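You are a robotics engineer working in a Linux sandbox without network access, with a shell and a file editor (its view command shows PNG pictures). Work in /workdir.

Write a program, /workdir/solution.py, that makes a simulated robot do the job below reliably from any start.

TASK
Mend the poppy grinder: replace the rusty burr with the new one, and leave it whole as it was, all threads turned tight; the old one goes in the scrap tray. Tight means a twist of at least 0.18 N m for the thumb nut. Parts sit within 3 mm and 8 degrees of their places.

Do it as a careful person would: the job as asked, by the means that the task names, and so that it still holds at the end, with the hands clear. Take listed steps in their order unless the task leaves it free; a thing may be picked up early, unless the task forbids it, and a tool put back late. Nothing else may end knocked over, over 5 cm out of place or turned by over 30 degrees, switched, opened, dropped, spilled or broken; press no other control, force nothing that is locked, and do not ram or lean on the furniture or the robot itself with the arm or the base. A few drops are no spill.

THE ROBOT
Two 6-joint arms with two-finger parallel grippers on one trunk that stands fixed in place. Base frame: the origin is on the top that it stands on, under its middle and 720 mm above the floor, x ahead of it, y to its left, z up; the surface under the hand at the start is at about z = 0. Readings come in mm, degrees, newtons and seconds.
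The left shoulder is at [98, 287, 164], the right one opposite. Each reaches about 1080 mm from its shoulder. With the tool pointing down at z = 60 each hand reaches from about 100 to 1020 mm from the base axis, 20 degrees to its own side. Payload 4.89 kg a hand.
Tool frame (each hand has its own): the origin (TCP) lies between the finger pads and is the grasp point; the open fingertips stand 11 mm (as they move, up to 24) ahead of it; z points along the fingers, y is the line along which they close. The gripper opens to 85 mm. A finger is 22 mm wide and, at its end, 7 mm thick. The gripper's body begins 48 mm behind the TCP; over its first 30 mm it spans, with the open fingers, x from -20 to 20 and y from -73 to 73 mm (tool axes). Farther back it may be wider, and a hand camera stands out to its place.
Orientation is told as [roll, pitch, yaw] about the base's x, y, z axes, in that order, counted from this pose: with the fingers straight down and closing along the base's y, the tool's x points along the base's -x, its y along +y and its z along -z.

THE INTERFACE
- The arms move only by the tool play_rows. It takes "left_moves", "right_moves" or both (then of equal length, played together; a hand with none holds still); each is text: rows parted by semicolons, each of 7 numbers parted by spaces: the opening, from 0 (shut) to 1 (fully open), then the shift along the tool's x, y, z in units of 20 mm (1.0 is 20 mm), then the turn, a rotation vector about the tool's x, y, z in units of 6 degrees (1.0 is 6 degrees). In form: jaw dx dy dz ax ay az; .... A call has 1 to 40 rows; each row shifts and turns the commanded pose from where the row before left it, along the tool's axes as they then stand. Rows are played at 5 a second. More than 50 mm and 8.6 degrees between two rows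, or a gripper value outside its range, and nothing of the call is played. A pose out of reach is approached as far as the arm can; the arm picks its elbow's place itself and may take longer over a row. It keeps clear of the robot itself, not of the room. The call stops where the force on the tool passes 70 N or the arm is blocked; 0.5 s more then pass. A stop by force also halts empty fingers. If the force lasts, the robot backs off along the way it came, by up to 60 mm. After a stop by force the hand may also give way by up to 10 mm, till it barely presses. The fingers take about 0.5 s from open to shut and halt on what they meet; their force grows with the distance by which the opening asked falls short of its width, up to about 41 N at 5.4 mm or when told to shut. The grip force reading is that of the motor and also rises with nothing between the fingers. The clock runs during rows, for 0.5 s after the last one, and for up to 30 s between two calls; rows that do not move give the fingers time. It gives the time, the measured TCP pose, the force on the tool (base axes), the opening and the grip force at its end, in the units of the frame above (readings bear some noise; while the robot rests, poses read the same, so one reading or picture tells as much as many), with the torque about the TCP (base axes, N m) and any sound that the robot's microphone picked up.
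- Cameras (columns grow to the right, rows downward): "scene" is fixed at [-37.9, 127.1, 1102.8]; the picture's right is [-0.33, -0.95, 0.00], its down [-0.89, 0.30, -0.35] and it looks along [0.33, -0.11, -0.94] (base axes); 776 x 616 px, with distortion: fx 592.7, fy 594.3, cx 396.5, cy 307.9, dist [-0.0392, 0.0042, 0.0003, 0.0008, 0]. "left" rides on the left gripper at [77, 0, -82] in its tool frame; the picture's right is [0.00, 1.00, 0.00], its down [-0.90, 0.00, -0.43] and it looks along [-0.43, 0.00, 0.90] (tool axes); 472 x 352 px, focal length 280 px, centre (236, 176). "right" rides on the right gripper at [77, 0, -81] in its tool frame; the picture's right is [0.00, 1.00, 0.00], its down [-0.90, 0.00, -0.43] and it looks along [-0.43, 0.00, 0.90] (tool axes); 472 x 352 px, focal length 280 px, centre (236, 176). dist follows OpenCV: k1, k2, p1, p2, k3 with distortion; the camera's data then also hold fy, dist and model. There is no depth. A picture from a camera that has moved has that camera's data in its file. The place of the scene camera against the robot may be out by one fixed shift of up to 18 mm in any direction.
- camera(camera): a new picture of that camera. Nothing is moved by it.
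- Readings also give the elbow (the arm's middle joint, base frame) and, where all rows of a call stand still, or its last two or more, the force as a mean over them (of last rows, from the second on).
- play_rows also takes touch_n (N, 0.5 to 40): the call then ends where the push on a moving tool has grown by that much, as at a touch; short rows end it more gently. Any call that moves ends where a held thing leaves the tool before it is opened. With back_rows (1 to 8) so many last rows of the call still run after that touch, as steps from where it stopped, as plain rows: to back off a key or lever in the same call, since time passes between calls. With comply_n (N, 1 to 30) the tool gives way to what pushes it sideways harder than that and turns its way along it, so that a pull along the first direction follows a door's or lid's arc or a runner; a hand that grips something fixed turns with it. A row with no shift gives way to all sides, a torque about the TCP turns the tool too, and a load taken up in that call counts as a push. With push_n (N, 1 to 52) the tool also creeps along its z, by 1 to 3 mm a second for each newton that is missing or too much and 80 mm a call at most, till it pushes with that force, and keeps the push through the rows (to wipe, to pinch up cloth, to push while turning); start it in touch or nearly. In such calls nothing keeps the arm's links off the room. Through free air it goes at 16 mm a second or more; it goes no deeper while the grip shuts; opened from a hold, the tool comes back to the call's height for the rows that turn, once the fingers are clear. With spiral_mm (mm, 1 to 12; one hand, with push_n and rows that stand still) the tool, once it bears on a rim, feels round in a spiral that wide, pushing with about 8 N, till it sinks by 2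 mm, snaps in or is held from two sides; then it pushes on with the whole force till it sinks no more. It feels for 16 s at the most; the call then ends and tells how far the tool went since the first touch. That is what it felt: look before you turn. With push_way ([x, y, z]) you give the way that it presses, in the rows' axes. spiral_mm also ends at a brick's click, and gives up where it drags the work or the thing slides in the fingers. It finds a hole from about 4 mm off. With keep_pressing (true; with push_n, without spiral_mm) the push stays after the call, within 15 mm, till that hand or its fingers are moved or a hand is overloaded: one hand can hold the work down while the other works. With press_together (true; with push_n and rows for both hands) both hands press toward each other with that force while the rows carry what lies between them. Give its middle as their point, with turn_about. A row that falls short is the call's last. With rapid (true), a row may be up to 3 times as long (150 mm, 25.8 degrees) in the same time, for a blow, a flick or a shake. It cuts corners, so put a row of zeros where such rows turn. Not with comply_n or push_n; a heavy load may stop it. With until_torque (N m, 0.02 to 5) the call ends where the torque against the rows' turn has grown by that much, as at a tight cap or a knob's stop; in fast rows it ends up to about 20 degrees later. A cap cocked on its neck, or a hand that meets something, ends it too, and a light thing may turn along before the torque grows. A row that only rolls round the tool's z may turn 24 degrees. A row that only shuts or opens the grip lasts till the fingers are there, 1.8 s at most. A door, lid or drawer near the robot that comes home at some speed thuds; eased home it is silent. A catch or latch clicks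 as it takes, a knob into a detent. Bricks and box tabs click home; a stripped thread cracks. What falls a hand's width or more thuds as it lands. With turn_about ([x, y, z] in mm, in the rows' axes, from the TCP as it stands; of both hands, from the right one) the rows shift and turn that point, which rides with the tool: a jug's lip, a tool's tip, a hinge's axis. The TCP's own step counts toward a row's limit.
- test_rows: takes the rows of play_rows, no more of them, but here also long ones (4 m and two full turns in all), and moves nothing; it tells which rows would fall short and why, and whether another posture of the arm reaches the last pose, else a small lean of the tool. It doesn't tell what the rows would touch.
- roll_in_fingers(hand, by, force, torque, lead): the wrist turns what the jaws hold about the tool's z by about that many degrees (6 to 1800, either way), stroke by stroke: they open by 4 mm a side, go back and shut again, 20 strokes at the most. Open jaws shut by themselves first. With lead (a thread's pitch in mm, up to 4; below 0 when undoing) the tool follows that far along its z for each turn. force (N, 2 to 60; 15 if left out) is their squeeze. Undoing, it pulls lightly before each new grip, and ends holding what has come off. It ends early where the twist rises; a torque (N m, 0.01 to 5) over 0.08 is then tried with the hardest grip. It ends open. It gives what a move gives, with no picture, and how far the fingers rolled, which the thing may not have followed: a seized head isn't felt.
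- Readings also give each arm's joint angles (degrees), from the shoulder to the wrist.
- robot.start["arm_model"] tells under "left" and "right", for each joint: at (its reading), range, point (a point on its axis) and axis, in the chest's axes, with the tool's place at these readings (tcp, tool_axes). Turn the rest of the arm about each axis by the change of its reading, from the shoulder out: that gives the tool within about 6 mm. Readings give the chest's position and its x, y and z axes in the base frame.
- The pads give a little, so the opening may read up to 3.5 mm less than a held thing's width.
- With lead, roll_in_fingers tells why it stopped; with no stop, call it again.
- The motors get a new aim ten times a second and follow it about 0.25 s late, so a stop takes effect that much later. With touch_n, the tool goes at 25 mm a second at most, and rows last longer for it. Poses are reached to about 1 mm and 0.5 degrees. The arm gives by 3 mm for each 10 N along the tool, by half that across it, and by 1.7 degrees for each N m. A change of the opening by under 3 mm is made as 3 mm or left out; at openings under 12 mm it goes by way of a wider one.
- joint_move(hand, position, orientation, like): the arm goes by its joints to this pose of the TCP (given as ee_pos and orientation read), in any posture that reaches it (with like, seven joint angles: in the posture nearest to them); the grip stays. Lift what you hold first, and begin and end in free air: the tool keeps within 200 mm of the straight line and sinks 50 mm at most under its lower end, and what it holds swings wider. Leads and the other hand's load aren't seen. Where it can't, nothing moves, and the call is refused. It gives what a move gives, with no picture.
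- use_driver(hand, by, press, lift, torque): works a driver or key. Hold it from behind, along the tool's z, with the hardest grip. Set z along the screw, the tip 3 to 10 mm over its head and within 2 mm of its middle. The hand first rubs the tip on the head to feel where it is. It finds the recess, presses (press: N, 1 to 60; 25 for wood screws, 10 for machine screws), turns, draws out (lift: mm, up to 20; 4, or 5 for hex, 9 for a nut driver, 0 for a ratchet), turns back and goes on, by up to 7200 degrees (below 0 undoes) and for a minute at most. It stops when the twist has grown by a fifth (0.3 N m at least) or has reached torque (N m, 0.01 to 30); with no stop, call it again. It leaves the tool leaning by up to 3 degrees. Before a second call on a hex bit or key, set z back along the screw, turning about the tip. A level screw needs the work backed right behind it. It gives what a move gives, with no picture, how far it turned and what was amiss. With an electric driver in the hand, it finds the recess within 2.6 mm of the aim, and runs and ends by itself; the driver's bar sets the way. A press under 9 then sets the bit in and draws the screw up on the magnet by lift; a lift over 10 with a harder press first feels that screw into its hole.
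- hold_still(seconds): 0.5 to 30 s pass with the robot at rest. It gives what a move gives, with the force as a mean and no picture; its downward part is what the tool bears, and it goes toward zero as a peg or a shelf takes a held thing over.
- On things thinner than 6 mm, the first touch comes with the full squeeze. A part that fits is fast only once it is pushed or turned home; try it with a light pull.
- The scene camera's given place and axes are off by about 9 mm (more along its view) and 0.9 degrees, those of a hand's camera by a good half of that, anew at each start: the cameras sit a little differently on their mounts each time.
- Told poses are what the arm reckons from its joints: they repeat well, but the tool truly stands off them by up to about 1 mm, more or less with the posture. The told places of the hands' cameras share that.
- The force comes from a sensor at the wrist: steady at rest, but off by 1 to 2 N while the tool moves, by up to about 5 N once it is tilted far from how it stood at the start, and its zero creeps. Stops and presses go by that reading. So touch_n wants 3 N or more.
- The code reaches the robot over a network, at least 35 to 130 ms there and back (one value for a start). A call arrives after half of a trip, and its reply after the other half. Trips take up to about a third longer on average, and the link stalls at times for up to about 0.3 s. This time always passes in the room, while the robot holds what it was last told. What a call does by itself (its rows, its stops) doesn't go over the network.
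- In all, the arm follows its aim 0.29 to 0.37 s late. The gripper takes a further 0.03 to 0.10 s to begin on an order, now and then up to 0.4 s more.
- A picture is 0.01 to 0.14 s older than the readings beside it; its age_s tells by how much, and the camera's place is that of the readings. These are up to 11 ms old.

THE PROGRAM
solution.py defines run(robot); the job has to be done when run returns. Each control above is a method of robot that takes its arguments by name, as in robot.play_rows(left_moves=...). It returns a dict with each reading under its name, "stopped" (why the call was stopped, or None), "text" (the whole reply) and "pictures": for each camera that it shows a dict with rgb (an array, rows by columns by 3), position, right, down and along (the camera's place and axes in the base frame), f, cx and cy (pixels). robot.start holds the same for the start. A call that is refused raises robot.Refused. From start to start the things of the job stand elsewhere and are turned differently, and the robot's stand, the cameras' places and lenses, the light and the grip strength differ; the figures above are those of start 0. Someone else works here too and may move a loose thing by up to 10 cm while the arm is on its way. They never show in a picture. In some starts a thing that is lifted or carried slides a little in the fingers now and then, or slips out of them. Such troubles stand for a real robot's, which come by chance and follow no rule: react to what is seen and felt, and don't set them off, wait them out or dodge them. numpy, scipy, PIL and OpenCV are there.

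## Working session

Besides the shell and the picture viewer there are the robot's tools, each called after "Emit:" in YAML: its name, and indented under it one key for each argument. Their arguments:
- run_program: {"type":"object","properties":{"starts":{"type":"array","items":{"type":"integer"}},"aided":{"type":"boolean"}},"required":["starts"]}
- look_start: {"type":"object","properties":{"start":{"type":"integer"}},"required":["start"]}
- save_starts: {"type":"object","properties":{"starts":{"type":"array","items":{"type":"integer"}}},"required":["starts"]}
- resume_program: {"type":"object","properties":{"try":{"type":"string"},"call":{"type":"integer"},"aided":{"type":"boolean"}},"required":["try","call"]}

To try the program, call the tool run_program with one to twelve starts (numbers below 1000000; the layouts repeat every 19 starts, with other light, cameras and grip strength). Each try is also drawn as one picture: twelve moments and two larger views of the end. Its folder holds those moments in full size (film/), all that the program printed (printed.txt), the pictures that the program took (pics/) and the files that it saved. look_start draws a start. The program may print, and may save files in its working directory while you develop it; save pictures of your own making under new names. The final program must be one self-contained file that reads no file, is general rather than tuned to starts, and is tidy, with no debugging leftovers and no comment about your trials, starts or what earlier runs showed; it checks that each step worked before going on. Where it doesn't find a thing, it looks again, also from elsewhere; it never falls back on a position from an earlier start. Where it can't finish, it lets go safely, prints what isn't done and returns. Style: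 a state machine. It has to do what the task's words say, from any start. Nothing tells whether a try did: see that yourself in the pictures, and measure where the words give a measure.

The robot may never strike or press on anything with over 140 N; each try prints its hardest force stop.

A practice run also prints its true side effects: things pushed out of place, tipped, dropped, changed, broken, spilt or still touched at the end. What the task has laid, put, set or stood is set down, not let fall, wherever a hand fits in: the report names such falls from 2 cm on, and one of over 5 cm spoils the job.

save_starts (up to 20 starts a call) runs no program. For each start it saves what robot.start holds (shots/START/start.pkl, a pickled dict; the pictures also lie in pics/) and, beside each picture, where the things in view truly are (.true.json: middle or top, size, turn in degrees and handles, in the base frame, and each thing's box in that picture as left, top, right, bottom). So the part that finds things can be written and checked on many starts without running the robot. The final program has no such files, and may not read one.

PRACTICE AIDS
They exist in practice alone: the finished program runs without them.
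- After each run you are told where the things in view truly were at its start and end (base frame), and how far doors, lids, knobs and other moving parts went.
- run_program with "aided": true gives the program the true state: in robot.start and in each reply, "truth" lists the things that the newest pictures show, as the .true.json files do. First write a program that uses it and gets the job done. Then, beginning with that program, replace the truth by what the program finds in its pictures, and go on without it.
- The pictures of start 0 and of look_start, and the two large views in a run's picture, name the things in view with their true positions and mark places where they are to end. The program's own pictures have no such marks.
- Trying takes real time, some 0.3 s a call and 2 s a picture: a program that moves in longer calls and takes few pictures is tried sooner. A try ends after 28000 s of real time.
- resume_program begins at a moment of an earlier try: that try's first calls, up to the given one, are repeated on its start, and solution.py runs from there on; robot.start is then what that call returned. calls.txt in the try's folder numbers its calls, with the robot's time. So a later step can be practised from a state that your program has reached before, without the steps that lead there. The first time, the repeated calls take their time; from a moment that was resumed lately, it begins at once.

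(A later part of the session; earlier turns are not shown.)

```bash
cd /workdir && wc -l src/*.py && cat src/00_head.py src/10_geometry.py src/20_shapes.py
```

```text
   30 src/00_head.py
  144 src/10_geometry.py
  116 src/20_shapes.py
  216 src/30_view.py
   74 src/35_search.py
  157 src/40_parts.py
  185 src/45_world.py
  147 src/50_arm.py
  160 src/55_plans.py
  220 src/58_worker.py
  392 src/60_job.py
 1841 total
"""Mend the poppy grinder: swap its rusty burr for the new one.

On the grinder's post sit, from below: burr, crank, collar, thumb nut. The
right arm takes them off, sets the rusty burr in the scrap tray, stacks the new
burr and the others back on, and tightens the nut. Everything is found by
fitting shapes to the pictures of the hand's camera. A state machine (Job)
picks each step from what is on the post, so after a slip or a miss it looks
again and carries on from there.
"""

import math
from contextlib import suppress
from enum import Enum, auto
from functools import cached_property, lru_cache
from typing import NamedTuple

import cv2
import numpy as np
from scipy.spatial import ConvexHull
from scipy.spatial.transform import Rotation


class Trouble(Exception):
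    """A step did not go as planned; the job may go on after a fresh look."""


class Stuck(Exception):
    """The job can't be finished."""


# --------------------------------------------------------------------------
# Geometry (mm, degrees; base frame unless said otherwise)
# --------------------------------------------------------------------------

EX, EY, EZ = np.eye(3)
FINGERS_DOWN = np.diag([-1.0, 1.0, -1.0])


def vec(x, y, z):
    return np.array([x, y, z], float)


def unit(v):
    return v / max(np.linalg.norm(v), 1e-9)


def at_height(p, z):
    return vec(p[0], p[1], z)


def apart(p, q):
    """Distance between two points as seen from above."""
    return math.hypot(p[0] - q[0], p[1] - q[1])


def wrap(angle, period=360.0):
    return (angle + period / 2) % period - period / 2


def heading(v):
    return math.degrees(math.atan2(v[1], v[0]))


def towards(angle):
    return vec(math.cos(math.radians(angle)), math.sin(math.radians(angle)), 0)


def rotation(degrees):
    """Matrix of a rotation vector given in degrees."""
    return cv2.Rodrigues(np.radians(np.asarray(degrees, float)))[0]


def rotation_vector(matrix):
    return Rotation.from_matrix(matrix).as_rotvec(degrees=True)


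def about_z(angle):
    return rotation(EZ * angle)


def angle_between(a, b):
    return math.degrees(math.atan2(np.linalg.norm(np.cross(a, b)), a @ b))


def tipping(axis):
    """The shortest rotation that takes the vertical to this axis."""
    hinge = np.cross(EZ, axis)
    if np.linalg.norm(hinge) < 1e-6:
        hinge = EX
    return rotation(unit(hinge) * angle_between(EZ, axis))


class Pose:
    """A frame: axes as the columns of R, origin at p."""

    def __init__(self, p=(0, 0, 0), R=None):
        self.p = np.array(p, float)
        self.R = np.eye(3) if R is None else R

    def __call__(self, points):
        return np.asarray(points, float) @ self.R.T + self.p

    def __matmul__(self, other):
        return Pose(self(other.p), self.R @ other.R)

    def inverse(self):
        return Pose(-self.p @ self.R, self.R.T)

    @property
    def axis(self):
        return self.R[:, 2]

    @property
    def tilt(self):
        return angle_between(self.axis, EZ)

    @property
    def slant(self):
        """The tilt, whichever way up it is."""
        return min(self.tilt, 180 - self.tilt)

    @property
    def yaw(self):
        return heading((tipping(self.axis).T @ self.R)[:, 0])


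def standing(p, yaw=0.0):
    return Pose(p, about_z(yaw))


def raised(pose, by):
    return Pose(pose.p + by * EZ, pose.R)


# The hand's frame has its origin at the TCP, z up the fingers and y along their closing.
CAMERA = vec(-77, 0, 82)


def fingertip(gap):
    """How far the fingertips stand ahead of the TCP at this opening."""
    link = 57.0
    return 24.0 - link + math.sqrt(link ** 2 - (gap / 2 - 5.5) ** 2)


def box(xs, ys, zs):
    return np.array([(x, y, z) for x in xs for y in ys for z in zs], float)


def sight_ahead(height):
    """How far ahead of an upright hand at this height its camera's axis meets the table."""
    return CAMERA[0] + 0.476 * (height + CAMERA[2])


def finger_boxes(gap):
    """Corners of boxes round the fingers, in the hand's frame."""
    root = vec(0, gap / 2, -fingertip(gap))
    finger = [box((-11.5, 11.5), (-0.3, 8), (0, 39)), box((-12, 12), (5, 16), (9, 45)),
              box((-20, 20), (2, 24), (39, 62)), box((-20, 20), (20, 45), (52, 75))]
    return [(corners + root) * [1, side, 1] for corners in finger for side in (-1, 1)]


@lru_cache(maxsize=None)
def hand_points(gap):
    """Points all through the fingers, the gripper's body, its camera and the wrist."""
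    bulk = [box((-20, 20), (-73, 73), (48, 78)), box((-98, -20), (-20, 20), (62, 104)),
            box((-45, 45), (-45, 45), (78, 250))]
    clouds = []
    for corners in finger_boxes(gap) + bulk:
        low, high = corners.min(0), corners.max(0)
        spacing = max(6.0, low[2] / 3)
        clouds.append(box(*(np.linspace(a, b, 2 + int((b - a) / spacing)) for a, b in zip(low, high))))
    return np.vstack(clouds)


# --------------------------------------------------------------------------
# Shapes: convex pieces, with the edges and colours that show on them
# --------------------------------------------------------------------------

def circle(radius, z, x=0.0, sides=28, phase=0.0):
    a = np.radians(phase + np.arange(sides) * 360.0 / sides)
    return np.c_[x + radius * np.cos(a), radius * np.sin(a), np.full(sides, z)]


def hexagon(flats, z):
    return circle(flats / math.sqrt(3), z, sides=6, phase=30)


def rectangle(x0, x1, y0, y1, z, corner=0.0):
    points = []
    for k, (x, y) in enumerate([(x1 - corner, y1 - corner), (x0 + corner, y1 - corner),
                                (x0 + corner, y0 + corner), (x1 - corner, y0 + corner)]):
        for a in np.linspace(0, 90, 6 if corner else 1):
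            points.append(vec(x, y, z) + corner * towards(90 * k + a))
    return np.array(points)


class Shape:
    """A thing's looks in its own frame; cue names a colour that it always shows."""

    def __init__(self, spacing, cue=None):
        self.spacing, self.cue = spacing, cue
        self.hulls = []
        self.solids = []
        # One row an edge point: place, direction, the two faces' normals, crease?, weight.
        self.edges = np.zeros((0, 14))
        # Name of a colour -> rows of place, normal, weight.
        self.paint = {}

    @cached_property
    def corners(self):
        return np.vstack(self.hulls)

    @cached_property
    def middle(self):
        return (self.corners.min(0) + self.corners.max(0)) / 2

    @cached_property
    def size(self):
        return np.ptp(self.corners, axis=0).max()

    def _edge(self, a, b, face, other, crease, weight):
        length = np.linalg.norm(b - a)
        n = max(1, round(length / self.spacing))
        share = weight * length / n / self.spacing
        rows = [[*(a + (b - a) * (i + 0.5) / n), *unit(b - a), *face, *other, crease, share]
                for i in range(n)]
        if weight:
            self.edges = np.vstack([self.edges, rows])

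    def piece(self, low, high, bottom=1.0, side=1.0, top=1.0, facets=False, creases=True,
              colour=None):
        """A convex piece between two outlines; the numbers weigh its edges."""
        n = len(low)
        walls = [unit(np.cross(low[(i + 1) % n] - low[i], high[i] - low[i])) for i in range(n)]
        for i, wall in enumerate(walls):
            j = (i + 1) % n
            self._edge(low[i], low[j], wall, -EZ, creases, bottom)
            self._edge(high[i], high[j], wall, EZ, creases, top)
            self._edge(low[i], high[i], wall, walls[i - 1], facets, side)
            if colour and i % 2:
                self.spot(colour, (low[i] + low[j] + high[i] + high[j]) / 4, wall, 2 / n)
        normals = np.array(walls + [-EZ, EZ])
        self.solids.append((normals, np.sum(normals * np.vstack([low, low[0], high[0]]), 1)))
        self.hulls.append(np.vstack([low, high]))
        return self

    def line(self, outline, normal=EZ, weight=1.0):
        """A closed line drawn on a face, such as the mouth of a hole."""
        for a, b in zip(outline, np.roll(outline, -1, 0)):
            self._edge(a, b, normal, normal, True, weight)
        return self

    def spot(self, colour, points, normal=EZ, weight=1.0):
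        points = np.atleast_2d(points)
        rows = [[*p, *normal, weight / len(points)] for p in points]
        self.paint[colour] = np.vstack([self.paint.get(colour, np.zeros((0, 7))), rows])
        return self

    def hides(self, points, eye):
        """Which of these points lie behind one of the pieces, seen from eye."""
        hidden = np.zeros(len(points), bool)
        for normals, offsets in self.solids:
            outside = points @ normals.T - (offsets - 0.3)
            rate = (eye - points) @ normals.T
            t = -outside / np.where(np.abs(rate) < 1e-9, 1e-9, rate)
            enter = np.where(rate < 0, t, 0).max(1)
            leave = np.where(rate >= 0, t, 1).min(1)
            hidden |= leave > enter + 1e-3
        return hidden

    def visible_edges(self, eye):
        e = self.edges
        ray = eye - e[:, :3]
        first, second = np.sum(ray * e[:, 6:9], 1) > 0, np.sum(ray * e[:, 9:12], 1) > 0
        e = e[(first ^ second) | ((e[:, 12] > 0) & first & second)]
        return e[~self.hides(e[:, :3], eye)]

    def visible_paint(self, eye):
        for colour, rows in self.paint.items():
            ray = eye - rows[:, :3]
            facing = np.sum(ray * rows[:, 3:6], 1) / np.linalg.norm(ray, axis=1)
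            keep = (facing > 0.25) & ~self.hides(rows[:, :3], eye)
            yield colour, rows[keep, :3], rows[keep, 6] * facing[keep]

    def resting(self, R):
        """The pose turned by R, with the middle over the origin and the lowest point at z = 0."""
        corners = self.corners @ R.T
        return Pose(-at_height((corners.min(0) + corners.max(0)) / 2, corners[:, 2].min()), R)
```

```bash
cd /workdir && cat src/30_view.py src/35_search.py src/40_parts.py
```

```text
# --------------------------------------------------------------------------
# Pictures and model fitting
# --------------------------------------------------------------------------

WAYS = 8


def ramp(x, zero, one):
    return np.clip((x - zero) / (one - zero), 0, 1)


def sample(image, u, v):
    return cv2.remap(image, u.astype(np.float32), v.astype(np.float32), cv2.INTER_LINEAR,
                     borderMode=cv2.BORDER_REPLICATE)


def pick(image, pixels):
    """The image's values at the nearest pixels."""
    u, v = np.clip(np.round(pixels), 0, np.array(image.shape[1::-1]) - 1).astype(int).T
    return image[v, u]


def colour_maps(rgb, free):
    """How much each pixel looks like each of the things' colours, 0 to 1."""
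    r, g, b = np.log(cv2.GaussianBlur(rgb, (0, 0), 0.7) + 6).transpose(2, 0, 1)
    light = (r + g + b) / 3
    light -= np.median(light[free])
    violet = (r + b) / 2 - g
    grey = ramp(np.abs(r - b), 0.45, 0.3)
    red = ramp(r - g, 0.33, 0.45)
    closed = cv2.morphologyEx(light, cv2.MORPH_CLOSE, np.ones((21, 21), np.uint8))
    return {
        "blue": ramp(b - g, 0.08, 0.18) * ramp(b - r, 0.1, 0.2),
        "red": red,
        "brass": ramp(g - b, 0.45, 0.7) * ramp(r - g, 0.45, 0.35),
        "black": np.maximum(ramp(light, -0.4, -0.9) * ramp(violet, -0.02, 0.03) * grey,
                            ramp(light, -1.4, -1.9) * (1 - red)),
        "steel": ramp(violet, 0.005, 0.03) * ramp(np.abs(r - b), 0.25, 0.15) * ramp(light, -1.5, -1.1),
        "hole": ramp(closed - light, 0.3, 0.8),
    }


def edge_maps(tone):
    """For each of the WAYS directions, how well an edge across it shows at each pixel."""
    gx = cv2.Sobel(tone, cv2.CV_32F, 1, 0, scale=0.125)
    gy = cv2.Sobel(tone, cv2.CV_32F, 0, 1, scale=0.125)
    xx, yy, xy = (gx * gx).mean(2), (gy * gy).mean(2), (gx * gy).mean(2)
    size, way = np.sqrt(xx + yy), 0.5 * np.arctan2(2 * xy, xx - yy)
    crest = size / (cv2.dilate(size, np.ones((3, 3), np.uint8)) + 1e-6)
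    strength = size ** 2 / (size ** 2 + 0.022 ** 2) * crest ** 2
    return [strength * np.cos(way - k * np.pi / WAYS) ** 8 for k in range(WAYS)]


class Support(NamedTuple):
    """How well a picture bears a pose out, 0 to 1 each."""

    edges: float
    colour: float
    in_view: float

    @property
    def score(self):
        return 0.6 * self.edges + 0.4 * self.colour


class Lens:
    """What is learnt about the hand camera: how it truly sits, and its colour cast."""

    def __init__(self):
        self.offset = Pose()
        self.gain = np.ones(3, np.float32)


class View:
    """A picture of the hand's camera. What lies behind the hulls in covers is left out."""

    def __init__(self, picture, hand, covers, lens, zoom=1.0):
        self.picture, self.hand, self.covers, self.lens = picture, hand, covers, lens
        self.rgb = cv2.resize(picture["rgb"], None, fx=zoom, fy=zoom, interpolation=cv2.INTER_AREA)
        self.f = picture["f"] * zoom
        self.centre = (np.array([picture["cx"], picture["cy"]]) + 0.5) * zoom - 0.5
        axes = np.column_stack([picture["right"], picture["down"], picture["along"]])
        self.told = Pose(picture["position"], Rotation.from_matrix(axes).as_matrix())
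        self.tone = cv2.GaussianBlur(np.log(self.rgb.astype(np.float32) + 25), (0, 0), 0.7)
        self.free = np.zeros(self.rgb.shape[:2], np.uint8)
        self.free[2:-2, 2:-2] = 255
        for corners in covers:
            pixels = np.round(np.clip(self.project(corners), -5e3, 5e3)).astype(np.int32)
            cv2.fillConvexPoly(self.free, cv2.convexHull(pixels), 0)

    @property
    def camera(self):
        return self.told @ self.lens.offset

    @cached_property
    def colours(self):
        return colour_maps(self.rgb.astype(np.float32) * self.lens.gain, self.free > 0)

    def without(self, covers, zoom=1.0):
        return View(self.picture, self.hand, [*self.covers, *covers], self.lens, zoom)

    def project(self, points):
        c = self.camera.inverse()(points)
        return self.centre + self.f * c[..., :2] / np.maximum(c[..., 2:], 1.0)

    def scale(self, point):
        """Pixels to the millimetre at this point."""
        return self.f / max(self.camera.inverse()(point)[2], 1.0)

    def shows(self, pixels):
        return pick(self.free, pixels) > 250

    def outline(self, shape, pose):
        """The shape's edges in this picture: points, pixels, normals there, weights."""
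        edges = shape.visible_edges(pose.inverse()(self.camera.p))
        points = pose(edges[:, :3])
        pixels = self.project(points)
        along = self.project(points + edges[:, 3:6] @ pose.R.T) - pixels
        length = np.linalg.norm(along, axis=1) + 1e-9
        normals = along[:, ::-1] * [1, -1] / length[:, None]
        return points, pixels, normals, edges[:, 13] * length / self.scale(pose.p)

    def nearest_edges(self, pixels, normals, reach):
        """Along each normal: the distance to the likeliest edge, and how clear it is."""
        steps = np.arange(-reach - 1.5, reach + 1.6, 0.5)
        line = pixels[:, None] + normals[:, None] * steps[:, None]
        aside = (normals[:, ::-1] * [1, -1])[:, None]
        rows = [sample(self.tone, *(line + k * aside).transpose(2, 0, 1)) for k in (-1, 0, 1)]
        profile = sum(rows) / 3
        across = np.sqrt(((profile[:, 2:] - profile[:, :-2]) ** 2).mean(2))
        lengthwise = np.sqrt(((rows[2] - rows[0])[:, 1:-1] ** 2).mean(2)) / 2
        left, middle, right = across[:, :-2], across[:, 1:-1], across[:, 2:]
        clear = middle ** 2 / (middle ** 2 + 0.025 ** 2 + 3 * lengthwise[:, 1:-1] ** 2)
        clear *= (middle >= left) & (middle > right)
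        steps = steps[2:-2]
        best = np.argmax(clear * middle ** 0.25 * np.exp(-0.7 * (steps / reach) ** 2), 1)
        at = np.arange(len(best)), best
        bend = np.minimum(left[at] - 2 * middle[at] + right[at], -1e-9)
        nudge = np.clip(0.5 * (left[at] - right[at]) / bend, -1, 1)
        return steps[best] + 0.5 * nudge, clear[at]

    def misfit(self, shape, pose, reach):
        """Edge points, how far each is off in pixels, its pixels per mm of shift, its weight."""
        points, pixels, normals, weights = self.outline(shape, pose)
        keep = self.shows(pixels)
        if not keep.any():
            return np.zeros((0, 3)), np.zeros(0), np.zeros((0, 3)), np.zeros(0)
        points, pixels, normals = points[keep], pixels[keep], normals[keep]
        off, clear = self.nearest_edges(pixels, normals, reach)
        camera = self.camera
        depth = camera.inverse()(points)[:, 2:]
        slope = np.c_[normals * self.f, -np.sum(normals * (pixels - self.centre), 1)] / depth
        return points, off, slope @ camera.R.T, weights[keep] * clear

    def support(self, shape, pose):
        _, pixels, normals, weights = self.outline(shape, pose)
        shown = weights * self.shows(pixels)
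        if shown.sum() < 3:
            return Support(0.0, 0.0, 0.0)
        off, clear = self.nearest_edges(pixels, normals, 1.5)
        edges = shown @ (clear * np.exp(-0.5 * off ** 2)) / shown.sum()
        found = seen = 0.0
        for colour, points, shares in shape.visible_paint(pose.inverse()(self.camera.p)):
            spots = self.project(pose(points))
            shares = shares * self.shows(spots)
            found, seen = found + shares @ pick(self.colours[colour], spots), seen + shares.sum()
        return Support(edges, found / seen if seen else 0.0, shown.sum() / weights.sum())


def solve_robustly(jacobian, off, weights, prior, drift, tolerance):
    """Least squares that ignores stray edges. prior: 1 / spread; drift: way come so far."""
    step = np.zeros(len(prior))
    for _ in range(4):
        w = weights / (1 + ((off - jacobian @ step) / tolerance) ** 2) ** 2
        step = np.linalg.solve((jacobian.T * w) @ jacobian + np.diag(prior ** 2),
                               (jacobian.T * w) @ off - prior ** 2 * drift)
    return step


def motion_jacobian(points, slope, frame):
    """Pixels per mm of shift and per degree of turn, along and about the frame's axes."""
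    return np.c_[slope @ frame.R, np.radians(np.cross(points - frame.p, slope)) @ frame.R]


def nudged(pose, step):
    return pose @ Pose(step[:3], rotation(step[3:]))


def fit(shape, pose, views, spread, reaches=(4, 3, 2, 1.5)):
    """Move the pose onto the pictures' edges; spread bounds shift and turn in its own axes."""
    prior, drift = 1 / np.array(spread, float), np.zeros(6)
    for reach in reaches:
        points, off, slope, weights = map(
            np.concatenate, zip(*(view.misfit(shape, pose, reach) for view in views)))
        step = solve_robustly(motion_jacobian(points, slope, pose), off, weights, prior, drift,
                              0.6 * reach)
        pose, drift = nudged(pose, step), drift + step
    return pose


def calibrate(shape, pose, views, lens):
    """Fit a standing thing's pose and the camera's seat together to views from all round."""
    prior = 1 / np.array([50, 50, 0.05, 0.05, 0.05, 20, 5, 5, 8, 0.5, 0.5, 0.5])
    drift = np.zeros(12)
    for reach in (12, 10, 8, 6, 4, 3, 2, 2, 1.5):
        rows = []
        for view in views:
            points, off, slope, weights = view.misfit(shape, pose, reach)
            rows.append((np.c_[motion_jacobian(points, slope, pose),
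                               -motion_jacobian(points, slope, view.camera)], off, weights))
        step = solve_robustly(*map(np.concatenate, zip(*rows)), prior, drift, 0.6 * reach)
        pose, lens.offset = nudged(pose, step[:6]), nudged(lens.offset, step[6:])
        drift += step
    return pose


class Scanner:
    """Slides a shape over a coarse copy of a view to find where it might be."""

    UNSEEN = 0.15

    def __init__(self, view, middle, covers=()):
        self.view = view = view.without(covers, zoom=min(1.0, 0.85 / view.scale(middle)))
        edges = [cv2.GaussianBlur(cv2.dilate(image, np.ones((3, 3), np.uint8)), (0, 0), 0.8)
                 for image in edge_maps(view.tone)]
        self.busy = np.max(edges, 0) * (view.free > 0)
        self.layers = {colour: WAYS + k for k, colour in enumerate(view.colours)}
        self.maps = np.array(edges + [cv2.blur(image, (3, 3)) for image in view.colours.values()],
                             np.float32)
        self.maps[:, view.free == 0] = self.UNSEEN

    def scores(self, shape, pose, shifts):
        """The evidence of edges and colours for the pose, moved by each of the shifts."""
        view, camera = self.view, self.view.camera
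        points, _, normals, weights = view.outline(shape, pose)
        ways = np.round(np.arctan2(normals[:, 1], normals[:, 0]) * WAYS / np.pi).astype(int) % WAYS
        every = slice(None, None, 1 + len(points) // 70)
        edges = [(points[every], ways[every], weights[every])]
        paint = [(pose(spots), np.full(len(spots), self.layers[colour]), shares)
                 for colour, spots, shares in shape.visible_paint(pose.inverse()(camera.p))]
        _, height, width = self.maps.shape
        evidence = []
        for terms in (edges, paint):
            points, layers, weights = map(np.concatenate, zip(*terms))
            x, y, z = (camera.inverse()(points).T[:, None].astype(np.float32)
                       + (shifts @ camera.R).T[:, :, None].astype(np.float32))
            z = np.float32(view.f) / np.maximum(z, 1)
            u = np.clip(x * z + float(view.centre[0] + 0.5), 0, width - 1).astype(np.int32)
            v = np.clip(y * z + float(view.centre[1] + 0.5), 0, height - 1).astype(np.int32)
            evidence.append(self.maps[layers, v, u] @ weights / (weights.sum() + 1e-9))
        return Support(*evidence, 1.0).score

    def best(self, shape, poses, shifts, count):
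        """For the count likeliest of the poses: the score and the pose at its best shift."""
        found = []
        for pose in poses:
            scores = self.scores(shape, pose, shifts)
            found.append((scores.max(), Pose(shifts[scores.argmax()]) @ pose))
        return sorted(found, key=lambda entry: -entry[0])[:count]

    def candidates(self, shape, rests, places, count):
        """The likeliest poses of the shape, resting in one of these ways on one of the places."""
        view = self.view
        if len(places):
            span = 1 + round(shape.size * view.scale(places.mean(0)))
            pixels = view.project(places + 15 * EZ)
            keep = pick(cv2.blur(self.busy, (span, span)), pixels) > 0.08
            if shape.cue:
                cue = view.colours[shape.cue] * (view.free > 0)
                keep &= pick(cv2.blur(cue.astype(np.float32), (span, span)), pixels) > 0.012
            places = places[keep]
        if not len(places):
            return []
        size = 0.3 * np.linalg.norm(view.camera.p - places.mean(0))
        cells = np.floor((places - places.min(0)) / size) @ [1, 1000, 0]
        found = []
        for cell in np.unique(cells):
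            group = places[cells == cell]
            middle = group.mean(0)
            found += self.best(shape, [Pose(middle) @ rest for rest in rests], group - middle, 3)
        return [pose for _, pose in sorted(found, key=lambda entry: -entry[0])[:count]]


def grid(middle, radius, step=2.5):
    """Points on a level grid, within the radius of the middle."""
    ticks = np.arange(-radius, radius + 0.1, step)
    x, y = (axis.ravel() for axis in np.meshgrid(ticks, ticks))
    return (np.c_[x, y, np.zeros(len(x))] + middle)[np.hypot(x, y) <= radius]


# --------------------------------------------------------------------------
# The things of the job. Each one's origin is the middle of its underside;
# the grinder's is under its post, with x along the crank.
# --------------------------------------------------------------------------

BOARD = (-220, 220, -80, 230)
BOARD_TOP = 12.0
PLATE = (-74.7, 74.7, -69.5, 59.5)
PLATE_TOP = 25.6
POST_TOP = 112.0
PITCH = 1.25
TRAY = (-47, 47, -40, 40)
TRAY_FLOOR = 4.0


def grinder_shape():
    shape = Shape(4, "blue")
    shape.piece(rectangle(*PLATE, BOARD_TOP, 19.6), rectangle(*PLATE, PLATE_TOP, 19.6),
                creases=False)
    shape.piece(circle(34, PLATE_TOP), circle(34, 52), 0, 0, 0)
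    shape.piece(circle(30, 52, sides=72), circle(52.3, 74.1, sides=72), 0, 0, 2)
    shape.piece(circle(4, 52, sides=8), circle(4, POST_TOP, sides=8), 0, 0, 0)
    return shape.spot("blue", [(x, y, PLATE_TOP) for x in (-64, 64) for y in (-58, -35, 25, 48)])


def whole_grinder_shape():
    shape = grinder_shape()
    shape.piece(circle(15.2, 77), circle(15.2, 89), 0, 0, 0)
    shape.piece(circle(16, 106), circle(16, 118), 0, 1, 3, creases=False)
    shape.line(circle(4.5, 118, sides=12), weight=2)
    shape.piece(rectangle(0, 90, -7, 7, 80), rectangle(0, 90, -7, 7, 87), 0, 0, 0)
    shape.piece(circle(11.4, 94, 85.3), circle(11.4, 113, 85.3), 0, 0, 0)
    return shape.spot("red", circle(4, 114, 85.3, 3), weight=0.5)


def tray_shape():
    shape = Shape(4, "steel")
    shape.piece(*(rectangle(-49.5, 49.5, -42, 42, z, 11) for z in (0, 21)), 0, 0, 1)
    shape.line(rectangle(-47.5, 47.5, -40, 40, 21, 9))
    walls = [box((-50, 50), (38, 42), (0, 22)), box((46, 50), (-42, 42), (0, 22))]
    shape.hulls = [wall * [side, side, 1] for wall in walls for side in (-1, 1)]
    return shape.spot("steel", rectangle(-25, 25, -18, 18, 21, 12)[::2])


def ring_shape(radius, low, high, bore, colour):
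    shape = Shape(2, colour).piece(circle(radius, low), circle(radius, high), colour=colour)
    for z, normal in ((high, EZ), (low, -EZ)):
        shape.line(circle(bore, z, sides=14), normal)
        shape.spot(colour, circle((radius + bore) / 2, z, sides=10), normal)
    shape.hulls.append(circle(radius - 1, 0))
    return shape


def nut_shape():
    shape = ring_shape(16, 3.9, 16.2, 4.4, "black")
    shape.piece(circle(8.3, 0), circle(8.3, 3.9), 0.5, 0, 0)
    return shape.line(circle(4.4, 0, sides=14), -EZ)


def crank_shape():
    shape = Shape(2.5, "red").piece(circle(15.2, 0), circle(15.2, 12))
    for z, normal in ((12, EZ), (0, -EZ)):
        shape.line(hexagon(16.6, z), normal).spot("steel", circle(12.5, z, sides=8), normal, 0.3)
    shape.piece(*(rectangle(12, 80, -7, 7, z) for z in (3, 9.8)), 0.6, 0, 0.6, creases=False)
    knob = [circle(radius, z, 85.3, 16) for radius, z in ((11.4, 17), (11.4, 35.7), (9, 38))]
    shape.piece(knob[0], knob[1], top=0, creases=False, colour="red")
    shape.piece(knob[1], knob[2], bottom=0, creases=False)
    shape.hulls.append(circle(8, 0, 85.3, 8))
    return shape.spot("red", circle(5, 38, 85.3, 4))


def burr_shape(colour):
    shape = Shape(2, colour).piece(circle(21.6, 3.5), circle(13.8, 25.5), top=0, colour=colour)
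    shape.piece(circle(11.8, 25.5), circle(11.8, 38.3), bottom=0.5, colour=colour)
    shape.piece(hexagon(16.1, 38.3), hexagon(16.1, 49.1), bottom=0.5, facets=True)
    for z, normal in ((49.1, EZ), (3.5, -EZ)):
        shape.line(circle(4.1, z, sides=14), normal, 2).spot("hole", circle(1, z, sides=3), normal)
        shape.spot(colour or "steel", circle(6.5, z, sides=6), normal, 0.5)
    shape.hulls.append(circle(21, 0))
    return shape


def mounted_burr_shape(colour):
    """What shows of a burr that sits on the post, down in the hopper."""
    shape = Shape(1.5).piece(circle(11.8, 25.5), circle(11.8, 38.3), bottom=0)
    shape.piece(hexagon(16.1, 38.3), hexagon(16.1, 49.1), bottom=0.7, facets=True)
    shape.piece(circle(4.2, 49.1, sides=12), circle(4.2, 73, sides=12), 1, 0, 0)
    return shape.spot(colour or "steel", circle(6.5, 49.1, sides=8))


class Thing:
    """Something loose. It looks the same after a turn by period; 0 means round."""

    def __init__(self, name, shape, period):
        self.name, self.shape, self.period = name, shape, period
        self.pose = None        # None while it is held or lost
        self.last_place = None

    def middle(self, pose):
        return pose(self.shape.middle)

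    def note(self, pose):
        self.pose, self.last_place = pose, self.middle(pose)

    def turned(self, R, period):
        """Its resting poses for R, turned about the vertical in fine enough steps."""
        step = min(20.0, 900 / self.shape.size)
        return [self.shape.resting(about_z(yaw) @ R) for yaw in np.arange(0, period or 1, step)]

    def upright(self):
        return self.turned(np.eye(3), self.period)

    def fallen(self):
        return []


class Part(Thing):
    """A part of the grinder.

    seat: its height on the post. grip, width: the height of the TCP over its
    origin and the opening when it is held upright, with the hand turned by
    twist against it. handle, girth: where it is taken to be set upright.
    falls: the rotation vectors to the other ways in which it can lie.
    """

    def __init__(self, name, shape, period, seat, grip, width, twist, handle, girth, falls,
                 mounted_shape=None):
        super().__init__(name, shape, period)
        self.seat, self.grip, self.width, self.twist = seat, grip, width, twist
        self.handle, self.girth, self.falls = vec(*handle), girth, falls
        self.mounted_shape = mounted_shape or shape

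    def fallen(self):
        return [rest for fall in self.falls for rest in self.turned(rotation(fall), 360)]


def burr(name, colour):
    return Part(name, burr_shape(colour), 60, seat=39, grip=63, width=16, twist=30,
                handle=(0, 0, 39.5), girth=23.5, falls=[EY * 105],
                mounted_shape=mounted_burr_shape(colour))


def crank():
    return Part("crank", crank_shape(), 360, seat=77, grip=25, width=30.5, twist=180,
                handle=(85.3, 0, 27), girth=22.5, falls=[EX * 90, EX * -90, EY * 163])


def collar():
    return Part("collar", ring_shape(12, 1.4, 12.6, 4.7, "brass"), 0, seat=89, grip=25.7, width=23,
                twist=0, handle=(0, 0, 6.5), girth=23, falls=[EY * 90])


def thumb_nut():
    return Part("thumb nut", nut_shape(), 0, seat=102, grip=24.7, width=30.7, twist=0,
                handle=(0, 0, 10), girth=30.7, falls=[EY * 90, EY * 180])
```

```bash
cd /workdir && cat src/45_world.py src/50_arm.py
```

```text
# --------------------------------------------------------------------------
# What is known of the bench, and how things are found on it
# --------------------------------------------------------------------------

FREE, HELD = 8.0, 0.02      # spreads of a fit, in mm or degrees


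class Sighting(NamedTuple):
    pose: Pose
    support: Support
    score: float


def sighting(shape, pose, views, handicap=0.0):
    support = Support(*np.mean([view.support(shape, pose) for view in views], 0))
    return Sighting(pose, support, support.score - 0.3 * max(0, 0.7 - support.in_view) - handicap)


def likeliest(sightings):
    return max(sightings, key=lambda found: found.score, default=None)


def credible(found):
    return (found is not None and found.score > 0.5 and found.support.edges > 0.4
            and found.support.in_view > 0.4)


def beyond(points, extent):
    """How far each point lies outside a rectangle; below 0 inside it."""
    x, y = points[..., 0], points[..., 1]
    x0, x1, y0, y1 = extent
    return np.max([x0 - x, x - x1, y0 - y, y - y1], 0)


class Bench:
    def __init__(self):
        self.lens = Lens()
        self.body, self.whole = grinder_shape(), whole_grinder_shape()
        self.grinder = None
        self.board = None       # the board's frame: the grinder's as it stood at first
        self.tray = Thing("scrap tray", tray_shape(), 180)
        self.old_burr, self.new_burr = burr("rusty burr", "red"), burr("new burr", None)
        self.crank, self.collar, self.nut = crank(), collar(), thumb_nut()
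        self.things = [self.tray, self.old_burr, self.new_burr, self.crank, self.collar, self.nut]
        self.bumps = []         # hulls round places where something unforeseen was touched

    def beyond_board(self, points):
        return beyond(self.board.inverse()(points), BOARD)

    def on_board(self, points, margin=0.0):
        return self.beyond_board(points) < -margin

    def in_tray(self, points, margin=0.0):
        return beyond(self.tray.pose.inverse()(points), TRAY) < -margin

    def is_scrapped(self):
        """Whether the rusty burr, as last seen, is down in the tray."""
        place = self.old_burr.last_place
        return bool(self.in_tray(place, 8)) and place[2] < self.tray.pose.p[2] + 38

    def ground(self, points, thing):
        """The height of what the thing would stand on at each of these points."""
        if thing is self.tray:
            return np.where(self.on_board(points, -15), BOARD_TOP, 0.0)
        height = np.where(self.on_board(points), BOARD_TOP, 0.0)
        height = np.where(beyond(self.grinder.inverse()(points), PLATE) < 0, PLATE_TOP, height)
        if self.tray.pose is not None:
            height = np.where(self.in_tray(points), self.tray.pose.p[2] + TRAY_FLOOR, height)
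        return height

    def hulls(self, but=()):
        """The corners of each convex piece that stands on the bench."""
        placed = [(thing.shape, thing.pose) for thing in self.things
                  if thing.pose is not None and thing not in but]
        placed.append((self.body, self.grinder))
        return [pose(hull) for shape, pose in placed for hull in shape.hulls]

    @staticmethod
    def spot_grinder(shape, views, middle, radius, yaws):
        rests = [standing((0, 0, 0), yaw) for yaw in yaws]
        poses = Scanner(views[0], middle).candidates(shape, rests, grid(middle, radius, 3), 4)
        spread = [FREE, FREE, FREE if len(views) == 1 else HELD, HELD, HELD, FREE]
        poses = [fit(shape, pose, views, spread, (5, 5, 4, 3, 2, 1.5)) for pose in poses]
        return likeliest(sighting(shape, pose, views) for pose in poses)

    def learn_colour_cast(self, view):
        """Set the gains that make the board grey."""
        points = grid(self.board((0, 75, BOARD_TOP)), 200, 15)
        pixels = view.project(points[self.on_board(points, 10)])
        colour = np.median(pick(view.rgb, pixels[view.shows(pixels)]), 0)
        self.lens.gain = (colour.mean() / colour).astype(np.float32)

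    def spot(self, thing, view, middle, radius):
        """The likeliest pose of a loose thing within the radius of the middle."""
        middle = at_height(middle, 0)
        others = [hull for hull in self.hulls(but=(thing, self.tray))
                  if (apart(hull.mean(0), middle) > 30 or radius > 60) and np.ptp(hull[:, 0]) < 125]
        scanner = Scanner(view, middle + 25 * EZ, others)
        points = grid(middle, radius)
        points = points[self.on_board(points, -130)]
        places = points + self.ground(points, thing)[:, None] * EZ
        brink = points[self.on_board(points, -25) & ~self.on_board(points, 20)]
        tipped = [thing.shape.resting(self.board.R @ about_z(way) @ rotation(EY * tilt))
                  for way in range(0, 360, 90) for tilt in (22, 34) if thing.period <= 60]
        found = []
        for rests, where, handicap in ((thing.upright(), places, 0.0), (tipped, brink, 0.03),
                                       (thing.fallen(), places, 0.05)):
            for pose in scanner.candidates(thing.shape, rests, where, 6):
                found.append(sighting(thing.shape, self.settle(thing, pose, [view]), [view], handicap))
            found = [entry for entry in found if not self.mistaken(thing, entry.pose, view)]
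            if any(entry.support.edges > 0.6 and entry.score > 0.72 for entry in found):
                break
        return likeliest(found)

    def mistaken(self, thing, pose, view):
        """Whether what looks like the new burr is the rusty one."""
        pixels = view.project(pose(box((-5, 5), (-5, 5), (10, 20, 30))))
        return thing is self.new_burr and pick(view.colours["red"], pixels).mean() > 0.5

    def clearance(self, thing, pose):
        """How far the thing's lowest point is off the ground; None where the ground has a step."""
        corners = thing.shape.corners
        footing = 0.0 if thing is self.tray else 0.8
        ground = self.ground(pose(corners * [footing, footing, 0]), thing)
        return abs(pose(corners)[:, 2].min() - ground[0]) if np.ptp(ground) < 1 else None

    def stands_flat(self, thing, pose):
        clearance = self.clearance(thing, pose)
        return pose.slant < 3 and clearance is not None and clearance < 2.5

    def settle(self, thing, pose, views):
        """Fit a loose thing; one that stands flat keeps its height and stays level."""
        turn = FREE if thing.period else HELD
        if self.stands_flat(thing, pose):
            return fit(thing.shape, pose, views, [FREE, FREE, HELD, HELD, HELD, turn])
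        return fit(thing.shape, pose, views, [3, 3, 3, 3, 3, turn])

    def refine(self, thing, pose, views):
        """The best fit of a loose thing to several views, from a pose that is nearly right."""
        starts = [pose]
        if pose.slant < 12:
            place = at_height(pose.p, self.ground(pose.p, thing))
            starts.append(standing(place, pose.yaw))
            if thing is self.nut:
                starts.append(Pose(place) @ thing.shape.resting(rotation(EY * 180)))
        turns = (0, 15, 30, 45) if thing.period == 60 else (0,)
        poses = [self.settle(thing, start @ standing((0, 0, 0), turn), views)
                 for start in starts for turn in turns]
        return likeliest(sighting(thing.shape, pose, views, self.oddness(thing, pose)) for pose in poses)

    def oddness(self, thing, pose):
        """The handicap of a pose in which the thing doesn't stand flat, or hovers, or is sunk."""
        if self.stands_flat(thing, pose):
            return 0.0
        return 0.03 + 0.025 * np.clip((self.clearance(thing, pose) or 0) - 1.5, 0, 3)

    def spot_on_post(self, part, view, yaw):
        """The likeliest pose of a part that is threaded on the post, turned about so."""
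        turns = {0: [0], 60: range(-30, 30, 12), 360: range(-40, 41, 5)}[part.period]
        droops = (0, 6) if part is self.crank else (0,)
        poses = [Pose(at_height(self.grinder.p, part.seat), about_z(yaw + turn) @ rotation(EY * droop))
                 for turn in turns for droop in droops]
        shifts = np.arange(-1, POST_TOP + 2 - part.seat)[:, None] * EZ
        spread = [0.5, 0.5, 3, 0.7, 2 if part is self.crank else 0.7, FREE if part.period else HELD]
        shape = part.mounted_shape
        scanner = Scanner(view, poses[0].p)
        starts = scanner.best(shape, poses, shifts[1:3], 5) + scanner.best(shape, poses, shifts, 3)
        fits = [fit(shape, pose, [view], spread) for _, pose in starts]
        return likeliest(sighting(shape, pose, [view], 0.0 if pose.p[2] < part.seat + 4 else 0.08)
                         for pose in fits)

    @staticmethod
    def spot_in_hand(part, view, expected):
        """The likeliest pose of a held part, which may have slid or swung between the pads."""
        pinch = Pose((0, 0, -15))
        swings = [view.hand @ pinch @ Pose(R=rotation(EY * swing)) @ pinch.inverse() @ expected
                  for swing in range(-12, 13, 4)]
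        slides = np.arange(-14, 10.1)[:, None] * EZ
        found = Scanner(view, swings[0].p).best(part.shape, swings, slides, 3)
        spread = [0.3, 0.3, 3, 0.8, 0.8, 1 if part.period else HELD]
        return likeliest(
            sighting(part.shape, fit(part.shape, start, [view], spread), [view], handicap)
            for start, handicap in [(view.hand @ expected, 0.0)] + [(pose, 0.05) for _, pose in found])


# --------------------------------------------------------------------------
# Moving an arm
# --------------------------------------------------------------------------

FULL_OPENING = 85.0
WRIST_RANGE = 158.0


class Arm:
    """Moves are queued as rows and then played; aim is the pose that they lead to."""

    def __init__(self, robot, side):
        self.robot, self.side, self.reading = robot, side, robot.start
        self.base = vec(*robot.start["arm_model"][side]["point"][0])
        self.opening = min(self.gap, FULL_OPENING)
        self.aim, self.rows = self.hand, []

    def read(self, name):
        return np.array(self.reading[f"{self.side}_{name}"], float)

    @property
    def gap(self):
        return float(self.read("finger_gap"))

    @property
    def hand(self):
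        turn = Rotation.from_euler("xyz", self.read("orientation"), degrees=True)
        return Pose(self.read("ee_pos"), turn.as_matrix())

    def stance(self, pose):
        """For a pose of the hand: the way that the arm points, and how far it is stretched."""
        wrist = pose((0, 0, 242))
        out = math.sqrt(max(apart(wrist, self.base) ** 2 - 133 ** 2, 0))
        aside = math.degrees(math.atan2(133, out)) * (1 if self.side == "left" else -1)
        return heading(wrist - self.base) + aside, math.hypot(out - 100, wrist[2] - 164)

    def twist(self, pose):
        """How far the wrist is rolled in this pose."""
        return wrap(pose.yaw - self.stance(pose)[0])

    def twisted(self, p, twist):
        """The upright pose at this point in which the wrist is rolled by twist."""
        return standing(p, self.stance(Pose(p))[0] + twist)

    def reaches(self, pose):
        off_mast = min(apart(pose(point), (0, 0)) - radius for point, radius in
                       (((0, 0, 0), 130), ((0, 0, 242), 130), (CAMERA, 80)))
        return (200 < self.stance(pose)[1] < 805 and off_mast > 0
                and abs(self.twist(pose)) < WRIST_RANGE + 2 - 0.7 * pose.tilt)

    def path(self, start, goal, stride=40.0):
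        """Poses a row apart, from start to goal. Roll that can't be done on the way comes first."""
        yaw, last_yaw = (self.stance(pose)[0] + self.twist(pose) for pose in (start, goal))
        lean, last_lean = (rotation_vector(tipping(pose.axis)) for pose in (start, goal))
        swing = np.linalg.norm(last_lean - lean)
        count = math.ceil(max(np.linalg.norm(goal.p - start.p) / stride, swing / 6, 1))
        spare = 8.2 * count - swing
        roll = last_yaw - yaw - np.clip(last_yaw - yaw, -spare, spare)
        poses, yaw = self.rolls(start, roll), yaw + roll
        for u in np.linspace(0, 1, count + 1)[1:]:
            turn = rotation(lean + u * (last_lean - lean)) @ about_z(yaw + u * (last_yaw - yaw))
            poses.append(Pose(start.p + u * (goal.p - start.p), turn))
        return poses

    @staticmethod
    def rolls(start, by, stride=23.5):
        count = math.ceil(abs(by) / stride)
        return [start @ standing((0, 0, 0), angle) for angle in np.linspace(0, by, count + 1)[1:]]

    def follow(self, poses):
        for pose in poses:
            step = self.aim.inverse() @ pose
            row = (self.opening / FULL_OPENING, *FINGERS_DOWN @ step.p / 20,
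                   *FINGERS_DOWN @ rotation_vector(step.R) / 6)
            self.rows.append(" ".join(f"{value:.5f}" for value in row))
            self.aim = pose
        return self

    def to(self, goal, stride=40.0):
        return self.follow(self.path(self.aim, goal, stride))

    def rise(self, by, stride=40.0):
        return self.to(raised(self.aim, by), stride)

    def roll(self, by, stride=23.5):
        return self.follow(self.rolls(self.aim, by, stride))

    def orbit(self, point, by, stride=8.0):
        """Turn about the vertical through this point."""
        offset = Pose(-point) @ self.aim
        return self.follow([turn @ offset for turn in self.rolls(Pose(point), by, stride)])

    def wait(self, rows):
        return self.follow([self.aim] * rows)

    def open(self, gap, rows=2):
        self.opening = min(gap, FULL_OPENING)
        return self.wait(rows)

    def close(self):
        return self.open(0, 1)

    def play(self, **options):
        """Play the queued rows. True if they ended at the touch or twist that options ask for."""
        rows, self.rows = self.rows, []
        for first in range(0, len(rows), 40):
            moves = {f"{self.side}_moves": "; ".join(rows[first:first + 40])}
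            try:
                self.reading = self.robot.play_rows(**moves, **options)
            except self.robot.Refused as refusal:
                self.aim = self.hand
                raise Trouble(str(refusal)) from refusal
            stopped = self.reading["stopped"]
            if stopped or "push_n" in options:
                self.aim = self.hand
            if stopped and (not options or "left the tool" in stopped):
                raise Trouble(stopped)
            if stopped:
                return True
        if np.linalg.norm(self.hand.p - self.aim.p) > 12:
            self.aim = self.hand
            raise Trouble("the arm fell short of its aim")
        return False

    def take_bearings(self):
        """In free air the hand is where it was told to be; set aim right if it has drifted."""
        drift = self.aim.inverse() @ self.hand
        if np.linalg.norm(drift.p) > 2.5 or np.linalg.norm(rotation_vector(drift.R)) > 0.8:
            self.aim = self.hand

    def go_exactly(self, goal, point=(0, 0, 0)):
        """Go to a pose in free air and make up for the way by which this point is off."""
        self.to(goal, 20).wait(2).play()
        error = goal(point) - self.hand(point)
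        if apart(error, (0, 0)) > 0.5:
            self.to(Pose(self.aim.p + 0.8 * error, self.aim.R)).wait(2).play()

    def twist_tight(self, torque, lead):
        """Turn what lies between the fingers clockwise. True if the twist rose to this torque."""
        try:
            self.reading = self.robot.roll_in_fingers(hand=self.side, by=120, torque=torque, lead=lead)
        except self.robot.Refused as refusal:
            raise Trouble(str(refusal)) from refusal
        self.aim, self.opening = self.hand, self.gap
        return "the torque asked for" in (self.reading["stopped"] or "")
```

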